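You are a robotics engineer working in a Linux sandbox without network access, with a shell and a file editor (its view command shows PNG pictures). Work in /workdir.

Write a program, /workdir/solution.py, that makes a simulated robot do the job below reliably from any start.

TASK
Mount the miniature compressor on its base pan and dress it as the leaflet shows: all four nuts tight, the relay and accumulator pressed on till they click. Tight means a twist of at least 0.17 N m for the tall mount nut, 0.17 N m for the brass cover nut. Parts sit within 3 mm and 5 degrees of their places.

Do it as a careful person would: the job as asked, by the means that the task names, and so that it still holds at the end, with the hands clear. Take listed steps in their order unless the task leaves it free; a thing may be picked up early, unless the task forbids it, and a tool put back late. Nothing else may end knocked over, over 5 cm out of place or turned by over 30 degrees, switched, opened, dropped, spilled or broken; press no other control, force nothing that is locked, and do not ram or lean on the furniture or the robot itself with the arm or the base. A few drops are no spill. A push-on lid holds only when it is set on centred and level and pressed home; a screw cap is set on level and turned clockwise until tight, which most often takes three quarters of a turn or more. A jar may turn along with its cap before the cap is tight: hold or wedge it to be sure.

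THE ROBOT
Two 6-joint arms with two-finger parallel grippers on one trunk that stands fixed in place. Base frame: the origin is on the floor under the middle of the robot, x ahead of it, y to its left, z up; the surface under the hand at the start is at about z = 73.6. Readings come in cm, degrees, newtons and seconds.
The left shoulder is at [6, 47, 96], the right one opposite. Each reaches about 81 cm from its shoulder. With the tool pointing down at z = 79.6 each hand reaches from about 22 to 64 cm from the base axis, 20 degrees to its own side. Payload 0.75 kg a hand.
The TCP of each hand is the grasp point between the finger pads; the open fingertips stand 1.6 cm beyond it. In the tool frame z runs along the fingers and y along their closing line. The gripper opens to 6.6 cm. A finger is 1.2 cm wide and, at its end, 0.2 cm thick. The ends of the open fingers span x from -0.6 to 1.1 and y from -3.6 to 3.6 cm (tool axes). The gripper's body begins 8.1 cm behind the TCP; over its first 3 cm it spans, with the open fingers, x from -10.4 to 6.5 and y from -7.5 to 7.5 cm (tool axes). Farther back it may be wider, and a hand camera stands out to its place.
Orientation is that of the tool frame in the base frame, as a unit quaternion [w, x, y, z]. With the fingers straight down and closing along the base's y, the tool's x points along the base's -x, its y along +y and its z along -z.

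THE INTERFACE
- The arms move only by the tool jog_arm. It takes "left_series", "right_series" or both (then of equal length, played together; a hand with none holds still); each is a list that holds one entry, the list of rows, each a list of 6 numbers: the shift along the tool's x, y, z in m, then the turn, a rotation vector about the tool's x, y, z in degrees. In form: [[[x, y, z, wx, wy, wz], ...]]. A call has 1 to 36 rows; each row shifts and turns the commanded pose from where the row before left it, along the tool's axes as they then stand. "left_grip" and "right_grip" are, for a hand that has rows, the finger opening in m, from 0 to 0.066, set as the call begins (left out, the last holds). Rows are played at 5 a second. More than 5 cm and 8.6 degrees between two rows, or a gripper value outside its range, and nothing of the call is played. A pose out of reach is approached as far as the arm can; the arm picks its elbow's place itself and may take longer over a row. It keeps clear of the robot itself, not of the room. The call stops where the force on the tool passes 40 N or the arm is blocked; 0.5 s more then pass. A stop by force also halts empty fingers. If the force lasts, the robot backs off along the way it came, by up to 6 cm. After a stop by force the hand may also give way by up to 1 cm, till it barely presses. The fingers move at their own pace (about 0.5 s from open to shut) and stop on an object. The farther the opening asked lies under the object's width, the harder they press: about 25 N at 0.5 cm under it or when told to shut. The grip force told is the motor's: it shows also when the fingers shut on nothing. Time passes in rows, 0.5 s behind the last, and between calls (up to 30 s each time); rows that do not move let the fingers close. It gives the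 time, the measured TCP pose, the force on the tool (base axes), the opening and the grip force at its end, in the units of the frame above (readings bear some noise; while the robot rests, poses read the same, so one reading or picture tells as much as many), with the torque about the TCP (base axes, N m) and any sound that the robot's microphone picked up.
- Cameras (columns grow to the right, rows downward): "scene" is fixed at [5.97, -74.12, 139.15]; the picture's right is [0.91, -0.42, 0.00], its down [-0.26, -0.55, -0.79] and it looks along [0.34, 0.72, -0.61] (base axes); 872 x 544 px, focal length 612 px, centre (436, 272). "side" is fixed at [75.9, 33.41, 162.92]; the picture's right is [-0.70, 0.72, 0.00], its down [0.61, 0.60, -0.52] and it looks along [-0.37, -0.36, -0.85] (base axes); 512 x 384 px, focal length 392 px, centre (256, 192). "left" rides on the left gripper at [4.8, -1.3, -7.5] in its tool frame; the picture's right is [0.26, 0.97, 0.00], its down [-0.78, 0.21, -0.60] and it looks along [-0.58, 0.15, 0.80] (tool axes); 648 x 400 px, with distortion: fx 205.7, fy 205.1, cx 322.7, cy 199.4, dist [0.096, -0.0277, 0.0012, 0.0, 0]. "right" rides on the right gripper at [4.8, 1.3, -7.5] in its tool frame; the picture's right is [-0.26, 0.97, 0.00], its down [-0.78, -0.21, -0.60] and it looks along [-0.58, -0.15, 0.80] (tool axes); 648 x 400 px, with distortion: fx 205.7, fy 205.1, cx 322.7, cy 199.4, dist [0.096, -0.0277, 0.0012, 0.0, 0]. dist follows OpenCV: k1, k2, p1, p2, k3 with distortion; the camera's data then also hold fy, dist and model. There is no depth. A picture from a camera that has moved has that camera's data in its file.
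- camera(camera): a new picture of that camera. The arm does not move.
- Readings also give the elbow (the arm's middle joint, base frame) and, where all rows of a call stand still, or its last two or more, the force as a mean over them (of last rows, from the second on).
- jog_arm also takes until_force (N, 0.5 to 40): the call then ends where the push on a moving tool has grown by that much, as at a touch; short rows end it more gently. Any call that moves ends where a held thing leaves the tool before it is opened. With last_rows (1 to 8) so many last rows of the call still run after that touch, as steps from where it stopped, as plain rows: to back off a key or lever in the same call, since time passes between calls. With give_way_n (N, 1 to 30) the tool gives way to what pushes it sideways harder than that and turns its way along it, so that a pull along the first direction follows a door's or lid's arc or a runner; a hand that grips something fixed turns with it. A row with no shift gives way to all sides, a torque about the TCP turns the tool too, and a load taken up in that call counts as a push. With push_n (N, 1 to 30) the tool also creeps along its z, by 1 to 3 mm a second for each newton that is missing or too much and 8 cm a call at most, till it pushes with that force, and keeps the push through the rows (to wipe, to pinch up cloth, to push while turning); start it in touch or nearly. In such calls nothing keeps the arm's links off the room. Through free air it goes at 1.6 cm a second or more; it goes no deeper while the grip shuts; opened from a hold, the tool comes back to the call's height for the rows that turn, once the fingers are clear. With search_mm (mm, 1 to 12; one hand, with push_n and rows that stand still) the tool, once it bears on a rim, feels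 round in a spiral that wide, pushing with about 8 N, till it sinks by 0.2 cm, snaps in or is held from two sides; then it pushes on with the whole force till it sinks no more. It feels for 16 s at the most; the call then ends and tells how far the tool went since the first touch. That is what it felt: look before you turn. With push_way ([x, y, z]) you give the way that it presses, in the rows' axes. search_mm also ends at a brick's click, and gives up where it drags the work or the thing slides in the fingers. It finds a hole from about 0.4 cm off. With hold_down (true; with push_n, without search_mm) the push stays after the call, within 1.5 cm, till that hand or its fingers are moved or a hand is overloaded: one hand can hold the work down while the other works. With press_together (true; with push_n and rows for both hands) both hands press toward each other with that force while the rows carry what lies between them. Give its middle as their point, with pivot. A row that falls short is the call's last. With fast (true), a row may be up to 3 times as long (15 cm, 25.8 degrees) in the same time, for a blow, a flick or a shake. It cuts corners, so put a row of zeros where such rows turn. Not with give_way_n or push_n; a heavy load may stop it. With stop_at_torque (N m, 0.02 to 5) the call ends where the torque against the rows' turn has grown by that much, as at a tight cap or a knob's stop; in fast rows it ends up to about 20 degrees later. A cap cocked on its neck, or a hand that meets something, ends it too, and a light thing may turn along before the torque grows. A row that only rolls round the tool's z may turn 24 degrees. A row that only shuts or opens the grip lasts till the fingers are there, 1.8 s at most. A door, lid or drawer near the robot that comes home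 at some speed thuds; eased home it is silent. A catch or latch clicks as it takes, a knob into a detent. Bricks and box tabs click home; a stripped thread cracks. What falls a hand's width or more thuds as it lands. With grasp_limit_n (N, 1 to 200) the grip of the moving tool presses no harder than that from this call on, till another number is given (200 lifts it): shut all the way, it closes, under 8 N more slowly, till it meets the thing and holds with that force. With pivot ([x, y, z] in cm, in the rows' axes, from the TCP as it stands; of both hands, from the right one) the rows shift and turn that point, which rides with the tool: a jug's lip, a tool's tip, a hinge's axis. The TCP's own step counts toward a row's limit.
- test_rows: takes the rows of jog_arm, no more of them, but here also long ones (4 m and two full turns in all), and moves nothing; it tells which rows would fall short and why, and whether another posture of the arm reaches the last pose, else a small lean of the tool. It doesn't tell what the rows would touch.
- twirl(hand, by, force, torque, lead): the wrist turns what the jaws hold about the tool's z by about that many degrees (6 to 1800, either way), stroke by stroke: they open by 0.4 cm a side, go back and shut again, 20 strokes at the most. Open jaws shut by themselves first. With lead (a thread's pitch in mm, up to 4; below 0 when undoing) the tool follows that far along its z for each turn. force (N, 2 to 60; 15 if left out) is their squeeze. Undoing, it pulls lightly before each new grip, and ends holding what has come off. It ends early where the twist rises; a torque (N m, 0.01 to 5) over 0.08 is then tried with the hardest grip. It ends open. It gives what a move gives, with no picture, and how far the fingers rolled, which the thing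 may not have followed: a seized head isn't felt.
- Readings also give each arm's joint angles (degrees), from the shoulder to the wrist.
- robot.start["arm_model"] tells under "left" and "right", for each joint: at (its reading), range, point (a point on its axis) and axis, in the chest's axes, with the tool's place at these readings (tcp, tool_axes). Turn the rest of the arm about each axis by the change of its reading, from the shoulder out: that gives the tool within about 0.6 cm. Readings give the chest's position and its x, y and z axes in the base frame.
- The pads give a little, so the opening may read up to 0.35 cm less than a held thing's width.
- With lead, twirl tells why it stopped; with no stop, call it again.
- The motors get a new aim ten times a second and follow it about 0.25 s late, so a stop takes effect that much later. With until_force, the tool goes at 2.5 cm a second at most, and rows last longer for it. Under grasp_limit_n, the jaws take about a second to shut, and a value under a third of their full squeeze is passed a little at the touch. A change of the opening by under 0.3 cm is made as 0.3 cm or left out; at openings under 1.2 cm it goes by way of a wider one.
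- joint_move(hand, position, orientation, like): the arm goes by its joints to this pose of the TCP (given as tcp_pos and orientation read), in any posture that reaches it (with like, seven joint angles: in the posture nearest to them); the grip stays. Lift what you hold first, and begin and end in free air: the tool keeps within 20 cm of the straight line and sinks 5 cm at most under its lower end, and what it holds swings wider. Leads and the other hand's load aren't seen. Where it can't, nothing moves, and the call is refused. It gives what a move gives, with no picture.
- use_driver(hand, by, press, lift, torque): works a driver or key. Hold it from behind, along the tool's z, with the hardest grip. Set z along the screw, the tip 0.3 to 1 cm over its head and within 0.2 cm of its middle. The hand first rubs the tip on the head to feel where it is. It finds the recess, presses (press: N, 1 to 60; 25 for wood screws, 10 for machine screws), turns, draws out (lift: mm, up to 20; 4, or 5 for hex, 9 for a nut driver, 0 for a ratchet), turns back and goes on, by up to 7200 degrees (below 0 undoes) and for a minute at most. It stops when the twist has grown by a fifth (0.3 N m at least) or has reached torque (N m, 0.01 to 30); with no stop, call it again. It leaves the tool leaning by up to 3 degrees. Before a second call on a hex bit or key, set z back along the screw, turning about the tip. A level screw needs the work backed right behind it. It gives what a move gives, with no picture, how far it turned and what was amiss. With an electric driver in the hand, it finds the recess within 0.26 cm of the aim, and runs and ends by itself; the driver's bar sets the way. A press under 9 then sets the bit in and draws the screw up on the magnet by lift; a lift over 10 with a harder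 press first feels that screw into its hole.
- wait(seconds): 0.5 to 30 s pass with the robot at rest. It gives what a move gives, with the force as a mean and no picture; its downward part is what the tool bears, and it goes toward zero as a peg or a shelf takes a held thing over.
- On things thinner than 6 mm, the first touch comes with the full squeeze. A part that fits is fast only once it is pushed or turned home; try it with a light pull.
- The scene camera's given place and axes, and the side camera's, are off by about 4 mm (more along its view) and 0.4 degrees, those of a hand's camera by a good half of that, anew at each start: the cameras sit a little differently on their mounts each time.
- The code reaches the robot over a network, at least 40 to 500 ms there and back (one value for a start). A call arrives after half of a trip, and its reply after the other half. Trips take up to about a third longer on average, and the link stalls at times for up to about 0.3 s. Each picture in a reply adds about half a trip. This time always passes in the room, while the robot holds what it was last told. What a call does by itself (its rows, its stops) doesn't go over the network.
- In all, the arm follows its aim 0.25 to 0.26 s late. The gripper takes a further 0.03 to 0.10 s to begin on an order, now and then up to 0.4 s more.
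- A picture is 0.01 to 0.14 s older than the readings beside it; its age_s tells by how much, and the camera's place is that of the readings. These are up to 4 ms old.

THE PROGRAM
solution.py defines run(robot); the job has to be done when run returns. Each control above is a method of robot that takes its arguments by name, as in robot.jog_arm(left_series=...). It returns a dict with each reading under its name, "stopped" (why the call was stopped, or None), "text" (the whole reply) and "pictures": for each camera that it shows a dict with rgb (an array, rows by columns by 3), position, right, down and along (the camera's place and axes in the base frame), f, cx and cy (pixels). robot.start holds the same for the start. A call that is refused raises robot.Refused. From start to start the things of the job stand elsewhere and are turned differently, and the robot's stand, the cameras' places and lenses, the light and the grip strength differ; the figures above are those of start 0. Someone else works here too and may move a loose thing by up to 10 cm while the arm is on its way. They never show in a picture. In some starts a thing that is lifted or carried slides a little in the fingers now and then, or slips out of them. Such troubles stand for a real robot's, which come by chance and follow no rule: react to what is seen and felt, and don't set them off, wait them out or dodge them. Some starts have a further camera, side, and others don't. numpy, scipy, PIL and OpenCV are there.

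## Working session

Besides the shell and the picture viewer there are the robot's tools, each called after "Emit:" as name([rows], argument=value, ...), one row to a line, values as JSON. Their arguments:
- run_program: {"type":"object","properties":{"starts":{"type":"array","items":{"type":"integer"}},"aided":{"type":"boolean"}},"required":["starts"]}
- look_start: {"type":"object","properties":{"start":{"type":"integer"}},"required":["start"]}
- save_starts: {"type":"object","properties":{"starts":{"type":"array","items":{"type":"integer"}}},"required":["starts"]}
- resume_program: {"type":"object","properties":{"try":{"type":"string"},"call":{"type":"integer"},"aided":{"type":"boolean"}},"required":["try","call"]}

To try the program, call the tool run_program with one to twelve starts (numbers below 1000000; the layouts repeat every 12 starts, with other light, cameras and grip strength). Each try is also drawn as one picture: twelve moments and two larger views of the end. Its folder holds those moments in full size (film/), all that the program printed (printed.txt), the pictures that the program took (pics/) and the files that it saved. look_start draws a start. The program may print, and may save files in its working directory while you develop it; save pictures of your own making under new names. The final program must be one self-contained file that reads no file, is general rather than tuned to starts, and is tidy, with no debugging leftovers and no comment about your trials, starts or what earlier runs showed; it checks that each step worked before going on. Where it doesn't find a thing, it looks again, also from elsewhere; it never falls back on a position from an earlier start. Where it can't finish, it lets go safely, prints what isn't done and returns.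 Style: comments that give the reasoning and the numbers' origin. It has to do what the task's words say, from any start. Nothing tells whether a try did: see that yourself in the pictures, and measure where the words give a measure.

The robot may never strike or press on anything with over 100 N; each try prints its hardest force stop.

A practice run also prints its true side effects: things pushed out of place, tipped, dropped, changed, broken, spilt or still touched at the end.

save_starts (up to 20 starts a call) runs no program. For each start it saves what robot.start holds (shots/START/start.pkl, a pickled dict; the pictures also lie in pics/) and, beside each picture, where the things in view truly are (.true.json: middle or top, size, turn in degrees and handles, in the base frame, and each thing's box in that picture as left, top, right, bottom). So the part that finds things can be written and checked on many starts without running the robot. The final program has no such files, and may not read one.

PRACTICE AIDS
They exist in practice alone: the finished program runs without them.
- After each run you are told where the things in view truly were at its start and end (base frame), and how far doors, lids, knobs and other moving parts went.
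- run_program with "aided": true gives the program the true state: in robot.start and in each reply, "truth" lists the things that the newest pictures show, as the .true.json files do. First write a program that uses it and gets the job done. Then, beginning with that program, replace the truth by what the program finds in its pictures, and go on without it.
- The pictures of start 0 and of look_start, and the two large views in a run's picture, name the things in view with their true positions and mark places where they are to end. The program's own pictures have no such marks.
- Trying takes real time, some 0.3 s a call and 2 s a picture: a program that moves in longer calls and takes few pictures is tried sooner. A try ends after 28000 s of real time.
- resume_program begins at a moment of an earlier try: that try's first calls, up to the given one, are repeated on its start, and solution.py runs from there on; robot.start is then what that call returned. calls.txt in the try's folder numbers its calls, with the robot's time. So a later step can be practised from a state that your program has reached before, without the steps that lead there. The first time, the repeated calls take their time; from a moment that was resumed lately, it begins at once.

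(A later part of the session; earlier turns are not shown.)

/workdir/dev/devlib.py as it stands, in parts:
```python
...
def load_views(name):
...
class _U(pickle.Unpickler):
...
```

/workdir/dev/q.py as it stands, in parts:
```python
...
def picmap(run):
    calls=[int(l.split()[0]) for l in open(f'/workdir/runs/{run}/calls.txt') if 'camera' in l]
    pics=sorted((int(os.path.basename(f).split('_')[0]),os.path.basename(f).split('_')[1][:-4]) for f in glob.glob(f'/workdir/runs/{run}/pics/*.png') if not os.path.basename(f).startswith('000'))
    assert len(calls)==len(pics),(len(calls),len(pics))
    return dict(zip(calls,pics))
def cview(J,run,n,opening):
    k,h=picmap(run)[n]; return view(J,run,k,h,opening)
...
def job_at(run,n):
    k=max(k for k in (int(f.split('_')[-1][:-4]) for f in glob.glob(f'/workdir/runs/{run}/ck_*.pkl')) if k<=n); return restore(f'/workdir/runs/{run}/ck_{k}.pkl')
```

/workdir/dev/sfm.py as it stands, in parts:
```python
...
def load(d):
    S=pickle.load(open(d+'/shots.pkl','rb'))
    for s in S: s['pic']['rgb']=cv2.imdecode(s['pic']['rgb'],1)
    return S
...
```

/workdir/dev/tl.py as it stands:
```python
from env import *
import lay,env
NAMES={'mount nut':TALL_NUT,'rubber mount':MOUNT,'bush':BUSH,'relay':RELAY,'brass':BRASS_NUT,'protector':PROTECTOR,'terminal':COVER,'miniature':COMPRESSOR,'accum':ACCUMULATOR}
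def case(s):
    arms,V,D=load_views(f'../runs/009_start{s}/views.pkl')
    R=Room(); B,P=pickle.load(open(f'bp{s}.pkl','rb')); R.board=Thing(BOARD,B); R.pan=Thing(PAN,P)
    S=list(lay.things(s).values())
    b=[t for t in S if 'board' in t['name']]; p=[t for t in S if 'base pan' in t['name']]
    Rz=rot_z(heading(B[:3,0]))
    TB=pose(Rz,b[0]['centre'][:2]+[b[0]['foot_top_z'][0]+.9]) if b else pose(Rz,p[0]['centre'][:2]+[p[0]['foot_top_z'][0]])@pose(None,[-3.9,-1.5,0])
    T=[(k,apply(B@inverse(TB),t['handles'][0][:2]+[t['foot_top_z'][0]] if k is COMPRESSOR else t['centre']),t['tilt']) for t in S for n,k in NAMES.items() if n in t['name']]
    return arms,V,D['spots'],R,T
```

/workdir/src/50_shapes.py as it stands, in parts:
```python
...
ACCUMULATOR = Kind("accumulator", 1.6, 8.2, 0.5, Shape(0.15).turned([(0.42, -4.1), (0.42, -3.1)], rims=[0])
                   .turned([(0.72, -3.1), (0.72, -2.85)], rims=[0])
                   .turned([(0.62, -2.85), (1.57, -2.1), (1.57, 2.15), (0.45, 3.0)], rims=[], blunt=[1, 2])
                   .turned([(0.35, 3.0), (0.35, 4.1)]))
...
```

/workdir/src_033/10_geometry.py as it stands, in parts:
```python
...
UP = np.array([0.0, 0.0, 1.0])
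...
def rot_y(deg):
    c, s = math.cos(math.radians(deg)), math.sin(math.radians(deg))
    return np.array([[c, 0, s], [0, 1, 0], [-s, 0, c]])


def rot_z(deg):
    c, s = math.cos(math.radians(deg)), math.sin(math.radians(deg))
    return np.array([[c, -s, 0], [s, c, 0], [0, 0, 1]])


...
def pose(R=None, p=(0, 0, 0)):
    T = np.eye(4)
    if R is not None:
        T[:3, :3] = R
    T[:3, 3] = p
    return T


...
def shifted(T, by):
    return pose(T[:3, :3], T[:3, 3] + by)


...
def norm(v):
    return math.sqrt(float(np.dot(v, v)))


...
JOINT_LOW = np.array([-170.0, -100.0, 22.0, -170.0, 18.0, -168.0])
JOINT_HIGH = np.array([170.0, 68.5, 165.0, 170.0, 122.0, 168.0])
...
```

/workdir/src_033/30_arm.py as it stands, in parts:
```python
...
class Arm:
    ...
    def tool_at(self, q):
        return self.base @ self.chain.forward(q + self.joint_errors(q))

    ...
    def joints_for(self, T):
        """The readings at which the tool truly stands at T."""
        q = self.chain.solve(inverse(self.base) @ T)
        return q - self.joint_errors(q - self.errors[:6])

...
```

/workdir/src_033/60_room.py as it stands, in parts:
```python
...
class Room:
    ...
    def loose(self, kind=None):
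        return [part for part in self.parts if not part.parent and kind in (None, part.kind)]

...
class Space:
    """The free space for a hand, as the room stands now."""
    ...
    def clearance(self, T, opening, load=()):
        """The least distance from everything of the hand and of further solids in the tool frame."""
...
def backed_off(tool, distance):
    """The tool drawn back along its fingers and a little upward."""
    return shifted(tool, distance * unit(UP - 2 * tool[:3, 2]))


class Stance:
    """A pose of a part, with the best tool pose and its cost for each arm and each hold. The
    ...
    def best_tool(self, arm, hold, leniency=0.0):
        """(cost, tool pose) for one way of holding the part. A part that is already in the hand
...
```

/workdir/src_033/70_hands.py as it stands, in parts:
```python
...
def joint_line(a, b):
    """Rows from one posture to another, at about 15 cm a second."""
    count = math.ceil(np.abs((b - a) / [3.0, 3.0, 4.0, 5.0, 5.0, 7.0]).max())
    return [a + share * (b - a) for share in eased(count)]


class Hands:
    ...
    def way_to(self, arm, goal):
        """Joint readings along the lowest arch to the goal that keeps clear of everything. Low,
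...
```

View /workdir/v/a.png

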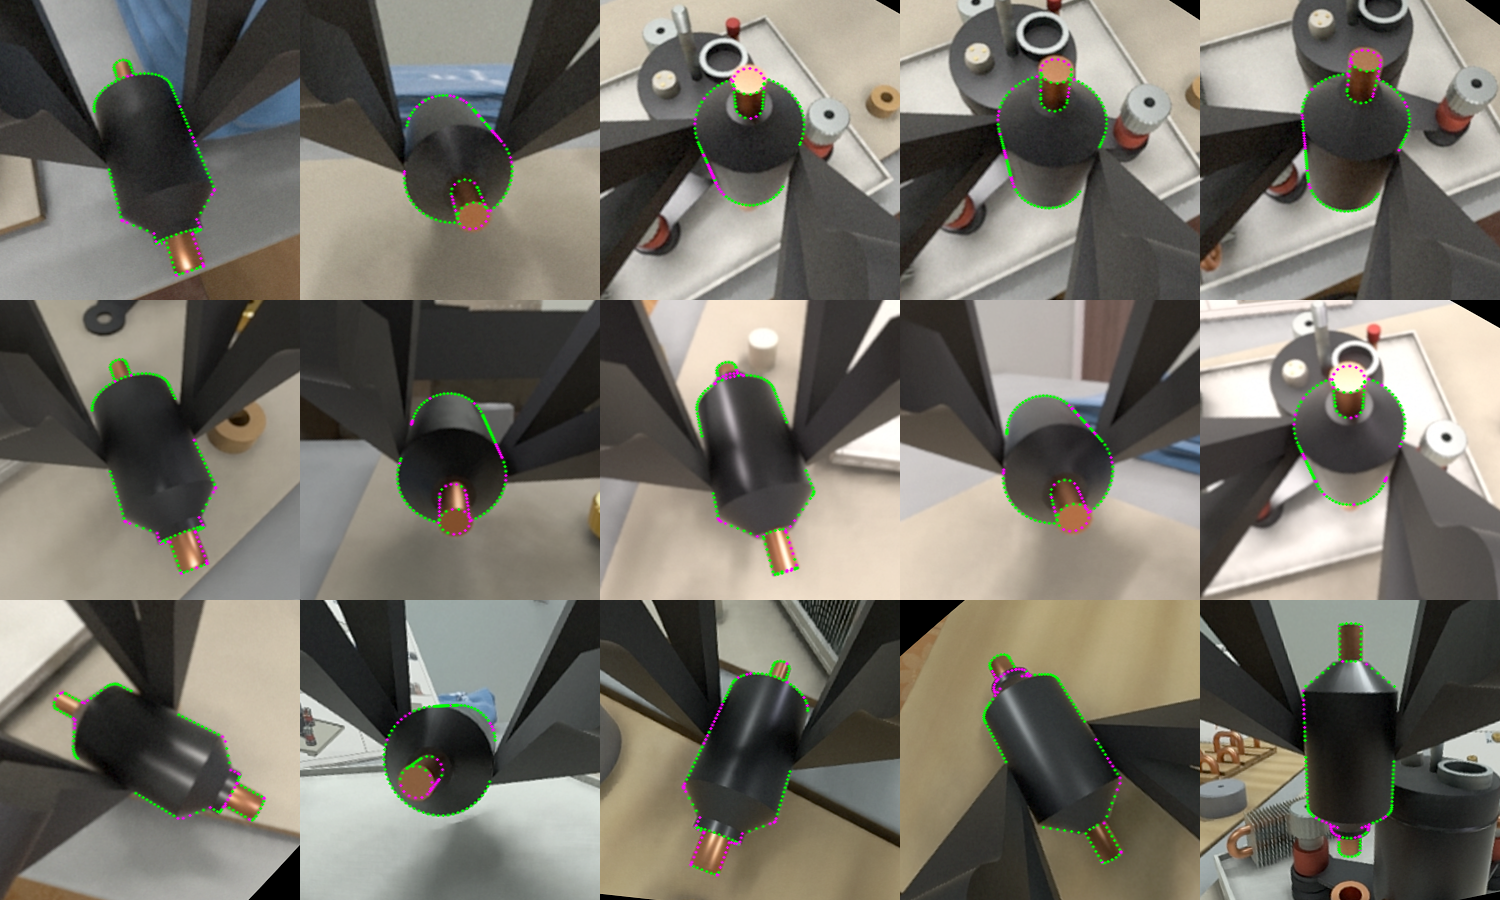

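```bash
cd /workdir && ./lg 033_start30 1336 1346 | cut -c1-170; cat dev/dry.py; cat > dev/t1.py <<'EOF'
from q import *
run='033_start30'; J=job_at(run,1345); arm=J.arms[1]
part=J.room.loose(ACCUMULATOR)[0]
for yaw in (176,-4):
  part.T=pose(rot_z(yaw)@rot_y(90),[47,-38.33,75.94])
  st=Stance(ACCUMULATOR,part.T,Space(J.room,[part]),J.arms)
  hold=min(ACCUMULATOR.holds,key=lambda h:norm(h[:3,2]-[-0.77,0,-0.64]))
  c,tool=st.best_tool(arm,hold); print(yaw,c)
  if tool is None: continue
  print(tool, arm.joints_for(tool), arm.joints_for(backed_off(tool,4)))
  v=cview(J,run,max(n for n in picmap(run) if n<1345),4.6); arm.q=v.q; print(arm.q)
  sp=Space(J.room); print([sp.clearance(T,4.6) for T in (arm.tool,backed_off(tool,4),tool)])
  goal=np.clip(arm.joints_for(backed_off(tool,4)), JOINT_LOW - 4, JOINT_HIGH + 3)
  try: print(len(J.way_to(arm,goal)))
  except Trouble as t:
    print(t)
    for h in (2,4,7,10,14):
        q=arm.joints_for(shifted(backed_off(tool,4),h*UP)); qq=np.clip(q,JOINT_LOW-3,JOINT_HIGH+3); print(h,q,np.array([sp.clearance(arm.tool_at(x),4.6) for x in joint_line(qq,goal)]))
EOF
cd dev; python3 t1.py
```

```text
# 1337 j r 14 3224.10 [42.02, -11.99, 94.48] F [4.1, 3.9, -0.2] w 6.55 0.10 
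# 1339 j r 15 3228.60 [45.42, -8.9, 94.81] F [-5.4, -5.4, -1.3] w 6.55 0.10 
# 1341 j r 27 3235.60 [47.57, -15.45, 94.72] F [7.5, 5.9, 0.4] w 6.55 0.00 
# 1343 j r 13 3239.70 [44.3, -18.3, 93.39] F [4.6, 2.2, -0.6] w 6.55 0.20 
 refit compressor [-0.04 -0.01 0.01] [0.01 0.21 0.14] 0.58 841 snap131
# 1345 j r 4 {'right_grip': 0.046} 3242.40 [44.25, -18.3, 93.4] F [4.5, 2.9, -0.9] w 4.55 0.00 
TROUBLE there is no free way for the right hand 
# 1346 j r 10 3245.70 [43.3, -37.42, 82.41] F [0.2, 0.6, 1.2] w 4.55 0.20 
from tl import *
import sys,traceback
class Dry(Job):
    def __init__(self,arms,R):
        self.arms,self.room,self.sighted=arms,R,None; self.legs=[]; self.looks=0; self.placed={}; self.unmoved=[]
        for a in arms: a.q=PARK.copy(); a.held=None; a.opening=6.6
    def go(self,arm,way,**o): arm.q=way[-1]
    def look_round(self,centre,subject=None,count=3,distance=15.,arm=None):
        for a in self.arms: a.look=lambda:None; a.set_opening=lambda o,a=a:setattr(a,'opening',o)
        v=super().look_round(centre,subject,count,distance,arm); self.looks+=len(v)
        if len(v)<count: self.legs.append(f'FEW{len(v)}')
    def inspect(self,p): self.look_round(apply(p.T,p.kind.middle),p,4,11.5+1.5*p.kind.span); return True
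    def sight(self,arm,parent):
        if self.sighted!=(arm,parent): self.look_round(apply(parent.T, STUD_CIRCLE + 5 * UP if parent is self.room.pan else 7 * UP), None, 4, 18, arm); self.sighted=arm,parent
    def take_stock(self,r=()): pass
    def take(self,arm,part,st,hold):
        c,tool=st.best_tool(arm,hold); arm.opening=opening_for(part.kind,hold); self.travel(arm,backed_off(tool,part.kind.standoff))
        arm.held,arm.hold=part,inverse(tool)@part.T
        if part.kind is COMPRESSOR and arm.overreach(tool): w=self.plan_slide(arm,part,arm.overreach(tool))[0]; tool=shifted(tool,w); self.legs.append(f'SLIDE{w[:2].round()}{arm.overreach(tool):.1f}')
        arm.q=arm.joints_for(shifted(tool,2*UP)); arm.opening=part.kind.width(hold)
        self.legs.append(f'{part.kind.name.split()[-1][:3] if part.kind is not BRASS_NUT else "bra"}:{arm.hand[0]}{angle(tool[:3,2],-UP):.0f}'+(f'({c:.0f})' if c>2.5 else ''))
    def set_down(self,arm,st):
        c,tool=st.best_tool(arm,arm.hold,10); self.travel(arm,shifted(tool,st.rise*UP)); p=arm.held; p.T=tool@arm.hold; arm.held=None
        arm.q=arm.joints_for(backed_off(tool,p.kind.standoff)); self.legs[-1]+=f'>{angle(tool[:3,2],-UP):.0f}'+('L' if abs(p.T[2,2])<.5 else '')+(f'({c:.0f})' if c>2.5 else '')
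        if p.kind is COMPRESSOR: self.legs[-1]+=f'OVER{arm.overreach(tool):.1f}'
    def draw_pan(self,arm,handle,way):
        c,tool=self.pan_grip(arm,handle,way); B=inverse(self.room.board.T)@self.drawn(handle,way)
        self.legs.append(f'[DRAW {c:.1f} {arm.hand[0]} {handle.round()} lean{angle(tool[:3,2],-UP):.0f} {abs(tool[:3,1]@unit(way)):.1f} asl{angle(way[:2],(arm.chain.shoulder-tool[:3,3])[:2]):.0f}-> {B[:2,3].round(1)} {rotvec(B)[2]:.0f}]'); self.room.move(self.room.pan,self.drawn(handle,way))
    def mount(self,step):
        room=self.room; parent = room.pan if step.on_pan else next(part for part in room.parts if part.kind is COMPRESSOR)
        self.bring_pan_near(); arm=self.fetch(step,parent); p=arm.held; self.set_down(arm,self.goal(step,p,parent)); p.parent=parent; self.placed[step]=1; self.legs[-1]+='!'
env.LOG=open('/tmp/dry.txt','w')
for arg in sys.argv[1:]:
    s=int(arg.split(':')[0])
    arms,V,sp,R,T=case(s); R0=env._U(open(f'room{s}.pkl','rb')).load(); R.clutter=R0.clutter; t=time.process_time()
    for k,p,tilt in T:
        m=min((m for m in R0.parts if m.kind is k),key=lambda m:norm(m.at-p))
        if norm(m.at-p)>0.8 or abs(angle(m.axis,UP)-tilt)>8 or tilt==0 and k is not COMPRESSOR: m=Thing(k.shape,pose(R.board.T[:3,:3]@rot_z(77*s)@rot_y(tilt),p),k)
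        m.parent=None; R.parts.append(m)
    for k,(n,*_) in KIT.items():
        for m in R0.parts:
            if m.kind is k and len(R.loose(k))<n and all(norm(m.at-o.at)>2 for o in R.parts): m.parent=None; R.parts.append(m)
    for m in R.parts: m.stopovers=[]
    if ':' in arg:
        M=pickle.load(open(f'bp{arg.split(":")[1]}.pkl','rb'))[0]@inverse(R.board.T); R.clutter=apply(M,R.clutter)
        for th in R.things(): th.T=M@th.T
        s=arg.replace(':','_')
    J=Dry(arms,R)
    try:
        J.bring_pan_near()
        for st in STEPS: J.mount(st)
    except Exception as e: J.legs.append('TROUBLE '+str(e)+' '+'/'.join(f.name for f in traceback.extract_tb(e.__traceback__)))
    im=np.full((420,640,3),255,np.uint8); Bi=inverse(R.board.T); P=lambda p:(lambda p:(int(340-p[1]*6.5),int(190-p[0]*6.5)))(apply(Bi,p))
    for th in R.things():
        for p in apply(th.T,th.shape.skin): cv2.circle(im,P(p),1,(0,0,0) if not th.kind else (0,0,200),-1)
        if th.kind: cv2.putText(im,th.kind.name[:3],P(th.at),0,0.4,(200,0,0))
    for p in [*R.clutter,*R.lane]: cv2.circle(im,P(p),0,(0,160,0),-1)
    for a in arms:
        for r in (57,68): cv2.circle(im,P(a.chain.shoulder),int(r*6.5),(255,150,0))
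    cv2.putText(im,str(s),(5,20),0,0.7,(0,0,0)); cv2.imwrite(f'/workdir/v/dry{s}.png',im)
    print(f'L{s} cpu {time.process_time()-t:.0f} legs {len(J.legs)} looks {J.looks}',' '.join(J.legs),flush=True)
176 inf
-4 inf
```

```bash
cd /workdir && cat > dev/t1.py <<'EOF'
from q import *
import io
run='033_start30'; J=job_at(run,1345); arm=J.arms[1]
_,V,D=load_views(f'/workdir/runs/{run}/close/132.pkl'); J.room,part=S._U(io.BytesIO(D['room'])).load()
print(part.at,part.axis)
if 1:
  st=Stance(ACCUMULATOR,part.T,Space(J.room,[part]),J.arms)
  hold=min(ACCUMULATOR.holds,key=lambda h:norm(h[:3,2]-[-0.77,0,-0.64]))
  c,tool=st.best_tool(arm,hold); print(c)
  print(tool, arm.joints_for(tool), arm.joints_for(backed_off(tool,4)))
  v=cview(J,run,max(n for n in picmap(run) if n<1345),4.6); arm.q=v.q; print(arm.q)
  sp=Space(J.room); print([sp.clearance(T,4.6) for T in (arm.tool,backed_off(tool,4),tool)])
  goal=np.clip(arm.joints_for(backed_off(tool,4)), JOINT_LOW - 4, JOINT_HIGH + 3)
  try: print(len(J.way_to(arm,goal)))
  except Trouble as t:
    print(t)
    for h in (2,4,7,10,14,19,25):
        q=arm.joints_for(shifted(backed_off(tool,4),h*UP)); qq=np.clip(q,JOINT_LOW-3,JOINT_HIGH+3); print(h,q,np.array([sp.clearance(arm.tool_at(x),4.6) for x in joint_line(qq,goal)]))
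        print('    ',np.array([sp.clearance(arm.tool_at(x),4.6) for x in joint_line(arm.q,qq)]))
EOF
cd dev; python3 t1.py
```

```text
[ 47.   -38.33  75.94] [0.07 1.   0.  ]
0.7354801210332657
[[ -0.06  -1.    -0.05  47.11]
 [ -0.77   0.07  -0.64 -36.85]
 [  0.64   0.    -0.77  76.62]
 [  0.     0.     0.     1.  ]] [ 28.92  46.46  86.3  -34.15  74.26 -40.9 ] [ 30.69  43.49  83.68 -32.57  79.7  -42.88]
[ 36.1   12.18 102.6    2.86  40.16  82.64]
[np.float64(4.627678772845636), np.float64(0.2022224772770514), np.float64(0.5883709113706288)]
there is no free way for the right hand
2 [ 30.68  41.18  83.61 -32.37  81.71 -44.17] [-0.37  0.14  0.2 ]
     [4.13 3.6  4.42 3.55 4.23 4.67 4.09 4.2  3.63 3.59 3.29 2.59 3.34 3.58 2.49 1.28 0.44 0.33 0.35 0.3  0.28]
4 [ 30.68  39.01  83.28 -32.21  83.83 -45.51] [ 0.91 -0.38  0.14  0.2 ]
     [4.18 3.64 4.51 3.78 4.4  4.9  4.31 4.92 3.78 3.79 3.54 3.17 3.71 4.09 2.83 1.59 0.98 1.38 1.56 1.56 1.56]
7 [ 30.68  36.02  82.28 -32.06  87.21 -47.62] [ 2.71  1.19 -0.29  0.11  0.2 ]
     [4.24 3.69 4.6  4.23 4.72 5.23 5.1  5.56 4.84 4.1  3.92 4.48 4.22 5.57 4.34 3.06 2.32 2.96 3.37 3.46 3.48]
10 [ 30.67  33.39  80.69 -32.04  90.81 -49.85] [ 4.56  2.9   1.29 -0.26  0.1   0.2 ]
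     [4.31 3.72 4.67 4.72 4.93 5.53 5.94 6.17 6.07 4.99 4.3  4.81 5.16 6.56 5.26 4.54 3.7  4.53 5.18 5.36 5.41]
14 [ 30.66  30.48  77.58 -32.24  95.92 -53.04] [11.61  5.11  3.26  1.49 -0.2   0.08  0.2 ]
     [ 4.41  3.95  4.61  5.44  5.04  5.9   6.42  6.7   7.52  7.24  6.44  5.48  5.86  6.95  7.94  6.77  5.39  5.6   9.87 12.71 13.23 13.36]
19 [ 30.65  27.96  71.98 -32.99 102.78 -57.46] [19.7  13.51  6.47  3.66  1.69 -0.14  0.05  0.2 ]
     [ 4.51  4.27  4.49  5.45  5.99  6.11  6.92  7.56  8.32  8.93  9.35  9.53  9.71 10.31  9.    8.77  7.56 12.55 13.54 19.7  19.7  19.7  19.7 ]
25 [ 30.64  26.9   62.21 -34.9  111.8  -63.76] [19.7  19.7  18.32 11.73  4.    1.85 -0.11  0.02  0.2 ]
     [ 4.61  4.58  4.54  5.4   6.5   7.03  7.81  8.49  9.57 10.57 11.37 11.89 11.99 12.76 14.02 12.8  19.7  19.7  19.7  19.7  19.7  19.7  19.7 ]
```

```bash
cd /workdir && W=200 ./lq 033_start35 2262 2312; echo; W=170 ./lq 033_start31 1425 1500 | grep -v "^# .* j . 4 [0-9]"
```

```text
 above [ 0.08 -0.06 2.81] TRUE [48.5, 18.3, 89.3] y-98 t0
 lower 2.41 [ 0.27 -0.15 2.6 ] [ 3. -2.1 1.2]
 lower 2.01 [ 0.05 -0.16 1.96] [-1.3 1. 1.3]
 lower 1.61 [ 0.16 -0.21 1.53] [ 2.2 -1.4 2. ]
 lower 1.21 [ 0.12 -0.18 1.26] [0.2 0.7 1.7]
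 lower 0.81 [ 0.15 -0.14 1.05] [-1.9 1. 4.6]
 lower 0.41 [ 0.16 -0.16 1.03] [-4.3 3.1 10.5]
 stuck [ 0.16 -0.16 1.03] [-4.3 3.1 10.5] TRUE [48.5, 18.2, 87.5] y-98 t0
# 2273 j l 2 {'push_n': 9, 'search_mm': 2.5, 'push_way': [0.006, 0.000, 0.999]} 5070.50 [48.62, 18.4, 87.94] F [-1.0, 0.9, 6.9] w 5.59 32.90 stopped in row 2 (left hand): it sank and bears again, or i
 lowered [ 0.14 -0.14 -0. ] [-2.5 1.7 2.9] TRUE [48.5, 18.3, 86.5] y-98 t0
 refit cover [ 0.05 -0.07 0.04] [ 0.21 -1.08 -0. ] 0.66 55 snap215
MOUNTED cover [48.9 18.73 86.45] TRUE [48.5, 18.2, 86.5] y-99 t0
CHECKPOINT 16 2278 cpu 285.84
INSPECT brass nut [46.21 46.43 73.96] [ 0.14 0.07 -0.23] 3.92 0.48 45.69 snap216 TRUE [45.8, 46.0, 74.1] y174 t0
LEG brass nut [46.21 46.43 73.96] left [ 0. 0. -1.] goal [48.91 18.73 88.75] [0. 0. 1.] cpu 287.34
 refit brass nut [ 0.01 -0.08 -0. ] [ 0. 0.01 -0. ] 0.53 65 snap217
 take miss [-0.09 0.03 -0.04]
# 2292 j l 4 {'grasp_limit_n': 200, 'left_grip': 0.0} 5111.30 [45.81, 46.12, 75.54] F [-1.7, -0.1, 2.3] w 2.27 32.40 
 refit brass nut [-0.02 -0.01 0.12] [-0.07 4.35 -0. ] 0.53 52 snap218
 hold False [46.15 46.32 76.03] 0.29 TRUE [45.8, 45.9, 76.2] y174 t0
 refit brass nut [-0.03 0.01 0.05] [-0. 4.49 0. ] 0.50 52 snap219
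 hold False [48.91 18.88 91.93] 0.31 TRUE [48.4, 18.4, 92.0] y-64 t0
 refit compressor [ 0.13 -0.13 0. ] [-0. 0. 0.06] 0.49 59 snap220
 above [-0.02 -0.04 1.15] TRUE [48.5, 18.1, 90.0] y-64 t0
 lower 0.75 [ 0.07 -0.1 0.87] [0. 0.4 3.4]
 lower 0.35 [ 0.13 -0.23 0.79] [ 0.4 -0.4 7.7]
 lowered [ 0.13 -0.23 0.79] [ 0.4 -0.4 7.7] TRUE [48.6, 18.0, 89.6] y-67 t6
# 2302 j l 27 {'grasp_limit_n': 15} 5133.80 [48.58, 18.49, 91.16] F [-2.5, 1.7, 0.3] w 2.24 17.00 
 turned [-0.08 0.23 0.77] [-2.8 0.9 -1.3] [-0.13 -0.08 0.02] TRUE [48.2, 18.3, 89.6] y-40 t2
# 2304 j l 3 {'grasp_limit_n': 3} 5136.50 [48.54, 18.42, 91.14] F [4.2, -3.1, 0.2] w 2.27 4.60 
 pulled [0.18 0.33 2.93] [ 0.7 -0.6 -2.1] 2.27 TRUE [48.3, 18.2, 91.8] y-40 t2
# 2307 j l 4 {'grasp_limit_n': 200, 'left_grip': 0.0} 5140.80 [48.68, 18.36, 93.54] F [4.0, -2.3, 0.7] w 0.00 25.10 stopped in row 2 (left hand): the held thing left the tool; the commanded pose is no
 trouble over the seat the brass nut is not in the fingers

 stroke 3 [-0.01 -0.05 -0. ] [-0.9 -1.9 -1.3] TRUE [48.9, -15.0, 90.5] y-171 t0
# 1428 j r 6 {'grasp_limit_n': 11, 'right_grip': 0.0} 3171.40 [48.89, -15.09, 91.66] F [-1.0, -1.0, 1.0] w 2.32 9.90 
# 1429 j r 14 {'grasp_limit_n': 11, 'stop_at_torque': 0.07} 3175.40 [48.91, -15.08, 91.66] F [2.6, 1.9, 2.5] w 2.32 10.00 
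 ran 159.37 [-0.07 0.07 0.05] 2.32 False [ 0.01 -0.01 0.02]
 stroke 4 [ 0. 0.01 -0.02] [4.6 2.3 0.5] TRUE [48.9, -15.0, 90.4] y-130 t0
# 1433 j r 6 {'grasp_limit_n': 11, 'right_grip': 0.0} 3184.90 [48.92, -15.08, 91.61] F [5.6, 4.2, 4.6] w 2.32 10.10 
# 1434 j r 27 {'grasp_limit_n': 11, 'stop_at_torque': 0.07} 3195.10 [48.88, -15.13, 91.66] F [-2.2, -0.8, 0.0] w 2.29 9.50 
 ran 159.18 [ 0.03 -0.06 0.06] 2.29 False [-0.02 -0.06 0.02]
 stroke 5 [ 0.03 0.01 -0.02] [-0.8 0.1 -1.1] TRUE [48.9, -15.0, 90.3] y-80 t0
# 1438 j r 6 {'grasp_limit_n': 11, 'right_grip': 0.0} 3204.70 [48.91, -15.06, 91.67] F [1.0, 0.0, 0.0] w 2.32 10.20 
# 1439 j r 27 {'grasp_limit_n': 11, 'stop_at_torque': 0.07} 3211.60 [48.87, -14.9, 91.68] F [-1.8, -0.9, 0.2] w 2.29 8.80 stopped in row 25 (right hand): the torque grew 
 ran 118.23 [ 0. -0.15 -0.01] 2.26 True [-0.01 0.17 0.03]
 refit brass nut [-0.01 0.02 -0.3 ] [-0. -0.01 -0. ] 0.45 128 snap158
 centre [-0.01 0.02 -0.05] TRUE [48.9, -15.0, 90.3] y22 t0
 stroke 6 [ 0.13 -0.02 0.2 ] [-4. -2.1 -0.3] TRUE [48.9, -15.0, 90.3] y22 t0
# 1452 j r 4 {'grasp_limit_n': 200, 'right_grip': 0.0} 3229.60 [49.01, -15.05, 91.84] F [-0.1, -1.7, -0.6] w 2.26 25.90 
 twist TRUE [48.9, -15.0, 90.3] y23 t0 -158.40 [ 0.02 -0.13 0. ]
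 twist TRUE [48.9, -15.0, 90.3] y23 t0 -156.60 [ 0.13 -0.03 0.08]
 twist TRUE [48.9, -15.0, 90.3] y22 t0 -154.87 [-0.19 0.08 0.12]
 twist TRUE [48.9, -15.0, 90.3] y21 t0 -152.81 [-0.04 -0.19 0.1 ]
 twist TRUE [48.9, -15.0, 90.3] y21 t0 -150.93 [-0.1 0.12 0.18]
 twist TRUE [48.9, -15.0, 90.3] y19 t0 -149.08 [-0.02 -0.12 0.17]
 twist TRUE [48.9, -15.0, 90.3] y19 t0 -147.00 [-0.09 0.08 0.17]
 twist TRUE [48.9, -15.0, 90.3] y18 t0 -145.14 [ 0.11 -0.14 0.18]
 twist TRUE [48.9, -15.0, 90.3] y16 t0 -143.45 [-0.08 -0.16 0.18]
 twist TRUE [48.9, -15.0, 90.3] y15 t0 -141.33 [-0.02 -0.14 0.26]
 twist TRUE [48.9, -15.0, 90.3] y14 t0 -139.37 [-0.08 -0.12 0.25]
 twist TRUE [48.9, -15.0, 90.3] y13 t0 -137.43 [0.04 0.06 0.24]
 twist TRUE [48.9, -15.0, 90.3] y13 t0 -135.64 [ 0.07 -0.16 0.27]
 twist TRUE [48.9, -15.0, 90.3] y12 t0 -133.58 [-0.04 0.11 0.21]
 twist TRUE [48.9, -15.0, 90.3] y12 t0 -131.08 [-0.05 0.12 0.2 ]
 twist TRUE [48.9, -15.0, 90.3] y12 t0 -129.33 [ 0.09 -0.18 0.22]
 twist TRUE [48.9, -15.0, 90.3] y12 t0 -126.39 [-0.04 -0.07 0.05]
 twist TRUE [48.9, -15.0, 90.3] y12 t0 -124.61 [-0.15 -0.02 0.11]
 twist TRUE [48.9, -15.0, 90.3] y12 t0 -122.57 [-0.16 0.01 0.09]
 twist TRUE [48.9, -15.0, 90.3] y12 t0 -120.61 [-0.06 0.01 0.16]
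 twist TRUE [48.9, -15.0, 90.3] y12 t0 -118.77 [-0.14 0.08 0.13]
 twist TRUE [48.9, -15.0, 90.3] y12 t0 -117.02 [-0.04 -0.04 0.2 ]
 twist TRUE [48.9, -15.0, 90.3] y12 t0 -115.32 [-0.09 0.03 0.22]
 twist TRUE [48.9, -15.0, 90.3] y12 t0 -112.88 [ 0.09 -0.15 0.12]
 twist TRUE [48.9, -15.0, 90.3] y12 t0 -110.60 [-0.03 -0.06 0.12]
 twist TRUE [48.9, -15.0, 90.3] y12 t0 -107.76 [ 0.03 -0.14 -0.05]
 twist TRUE [48.9, -15.0, 90.3] y11 t0 -105.97 [ 0. -0.08 0.01]
 twist TRUE [48.9, -15.0, 90.3] y11 t0 -103.99 [-0.04 -0.02 0.01]
 twist TRUE [48.9, -15.0, 90.3] y11 t0 -102.16 [-0.02 -0.05 0.02]
 twist TRUE [48.9, -15.0, 90.3] y11 t0 -100.05 [ 0.1 -0.08 -0.02]
 twist TRUE [48.9, -15.0, 90.3] y11 t0 -98.25 [-0.11 0.1 0.04]
 twist TRUE [48.9, -15.0, 90.3] y11 t0 -95.69 [-0.03 0.06 0.03]
 twist TRUE [48.9, -15.0, 90.3] y11 t0 -93.93 [ 0.05 -0.15 0. ]
 twist TRUE [48.9, -15.0, 90.3] y11 t0 -91.94 [ 0.1 -0.05 -0.01]
 twist TRUE [48.9, -15.0, 90.3] y11 t0 -89.94 [-0.1 0.08 -0.01]
# 1489 j r 21 {'grasp_limit_n': 11, 'stop_at_torque': 0.07} 3292.40 [50.06, -16.01, 92.4] F [-1.1, -0.3, -0.8] w 0.00 20.40 
 ran 159.73 [-0.06 0.01 0.04] 0.00 False [ 1.16 -0.97 0.76]
# 1493 j r 1 3297.80 [50.48, -17.58, 92.68] F [0.6, -0.1, 0.0] w 3.19 0.10 stopped in row 1 (right hand): the arm was blocked (hand on something outside); the commanded p
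 refit brass nut [-0.08 -0.01 -0.27] [-0.01 -0.03 -0. ] 0.45 128 snap159
 centre [-0.08 -0.01 -0.02] TRUE [48.9, -15.0, 90.3] y11 t0
```

```bash
cd /workdir && ./tw 033 | grep -v "^   "
```

```text
24 tall starts 1 strokes 8 18 18 22 29 30
24 tall starts 1 strokes 7 15 10 14 16 17 25 22 26 27 33 35
24 tall starts 1 strokes 7 24 33 36
24 brass starts 1 strokes 7 13 14 10 5 4 11 18 19 21 20 25 27 32 35
25 tall starts 1 strokes 7 18 24 23 28 18 19 16 11 7 6 6 12 12 18 24 23 24 35 28 26 30 30
25 tall starts 1 strokes 7 7 11 14 17 14 17 23 29 26 28 28 35 34
25 tall starts 1 strokes 7 10 10 8 6 8 13 10 16 19 19 19 22 26 24 32 30
25 brass starts 1 strokes 7 15 16 13 8 9 1 2 6 19 19 22 23 26 30 29
26 tall starts 1 strokes 7 13 13 18 23 21 23 28 30 33
26 tall starts 1 strokes 7 15 10 18 21 25 23 25 31 32
26 tall starts 1 strokes 7 19 23 24 27 31 31
26 brass starts 1 strokes 7 -1 9 12 16 23 20 20 26 25 25 31 36
27 tall starts 1 strokes 7 15 21 16 21 22 26 25 16 19 14 13 9 9 -8 8 15 19 29 28 27 32 34
27 tall starts 1 strokes 7 14 12 12 13 5 1 7 16 13 20 22 17 21 25 22 28 34 34
27 tall starts 1 strokes 7 12 17 18 23 27 27 32 34
28 tall starts 1 strokes 7 9 15 17 18 20 21 28 32 35
28 tall starts 1 strokes 7 13 15 17 20 21 29 30
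28 tall starts 1 strokes 7 5 12 15 18 11 22 26 22 26 26 28 33 32
28 brass starts 1 strokes 7 9 8 -5 10 21 24 30 37
29 tall starts 1 strokes 7 8 12 17 10 4 16 19 20 21 23 24 26 23 29 29
29 tall starts 1 strokes 7 14 9 15 7 13 11 16 21 13 22 21 27 33 29
29 tall starts 1 strokes 7 12 14 18 16 26 21 23 27 28 31 31
29 brass starts 1 strokes 7 11 15 15 19 21 24 26 30 29
30 tall starts 1 strokes 7 9 9 14 15 17 21 18 21 26 27 24 29 30
30 tall starts 1 strokes 7 14 15 16 16 22 22 19 15 13 7 7 17 20 18 25 25 26 29 34
30 tall starts 1 strokes 7 19 10 7 9 22 24 23 23 28 28 37 38
31 tall starts 1 strokes 8 11 16 14 17 19 21 20 18 13 14 9 2 7 11 14 19 22 28 22 27 30 29
31 tall starts 1 strokes 7 26 32 28 28 24 26 26 4 7 10 18 19 19 18 22 7 10 4 -4 5 4 7
31 tall starts 1 strokes 7 8 8 6 7 15 20 19 23 25 28 27 31 29
31 brass starts 1 strokes 10 27 28 27 29 19 22 17 16 9 7 9 9 11 20 18 26 31 28 26 23 22 19
32 tall starts 1 strokes 7 15 7 8 11 18 16 18 24 8 9 -4 -8 -4 -1 -1 2 -2 0 -1 1 4 -1
32 tall starts 1 strokes 7 15 12 10 13 6 9 14 19 15 16 19 22 22 27 24 29 31
32 tall starts 1 strokes 7 12 16 15 22 19 29 29
32 brass starts 1 strokes 7 15 17 18 19 18 19 23 14 14 5 12 7 13 12 23 25 30 32
33 tall starts 1 strokes 7 12 12 8 14 14 12 5 3 4 10 19 18 19 20 21 30 29
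33 tall starts 1 strokes 7 16 16 15 18 20 18 22 21 30 28 32 29
33 tall starts 1 strokes 7 13 17 23 23 22 21 15 16 17 8 3 5 22 21 25 28 31 30
33 brass starts 1 strokes 7 1 5 14 13 21 26 26 28 28 26 25 4 6 2 8 9 14 17 15 12 -3 15
34 tall starts 1 strokes 7 16 17 21 18 22 25 27 30 30
34 tall starts 1 strokes 9 | | 5 7 3 8 8 2 5 5 | 11 12 22 17 20 22 24 26 28 33 31
34 tall starts 1 strokes 7 16 11 7 14 16 22 20 24 27 28 27 32 30
34 brass starts 1 strokes 7 14 15 19 22 27 25 28 32 38
35 tall starts 1 strokes 7 15 17 18 9 6 2 8 17 14 14 16 23 22 24 29 31
35 tall starts 1 strokes 7 16 18 17 24 21 25 27 27 35 34
35 tall starts 1 strokes 7 13 14 17 18 17 22 26 26 25 21 18 12 10 11 3 6 9 19 24 26 30 34
```

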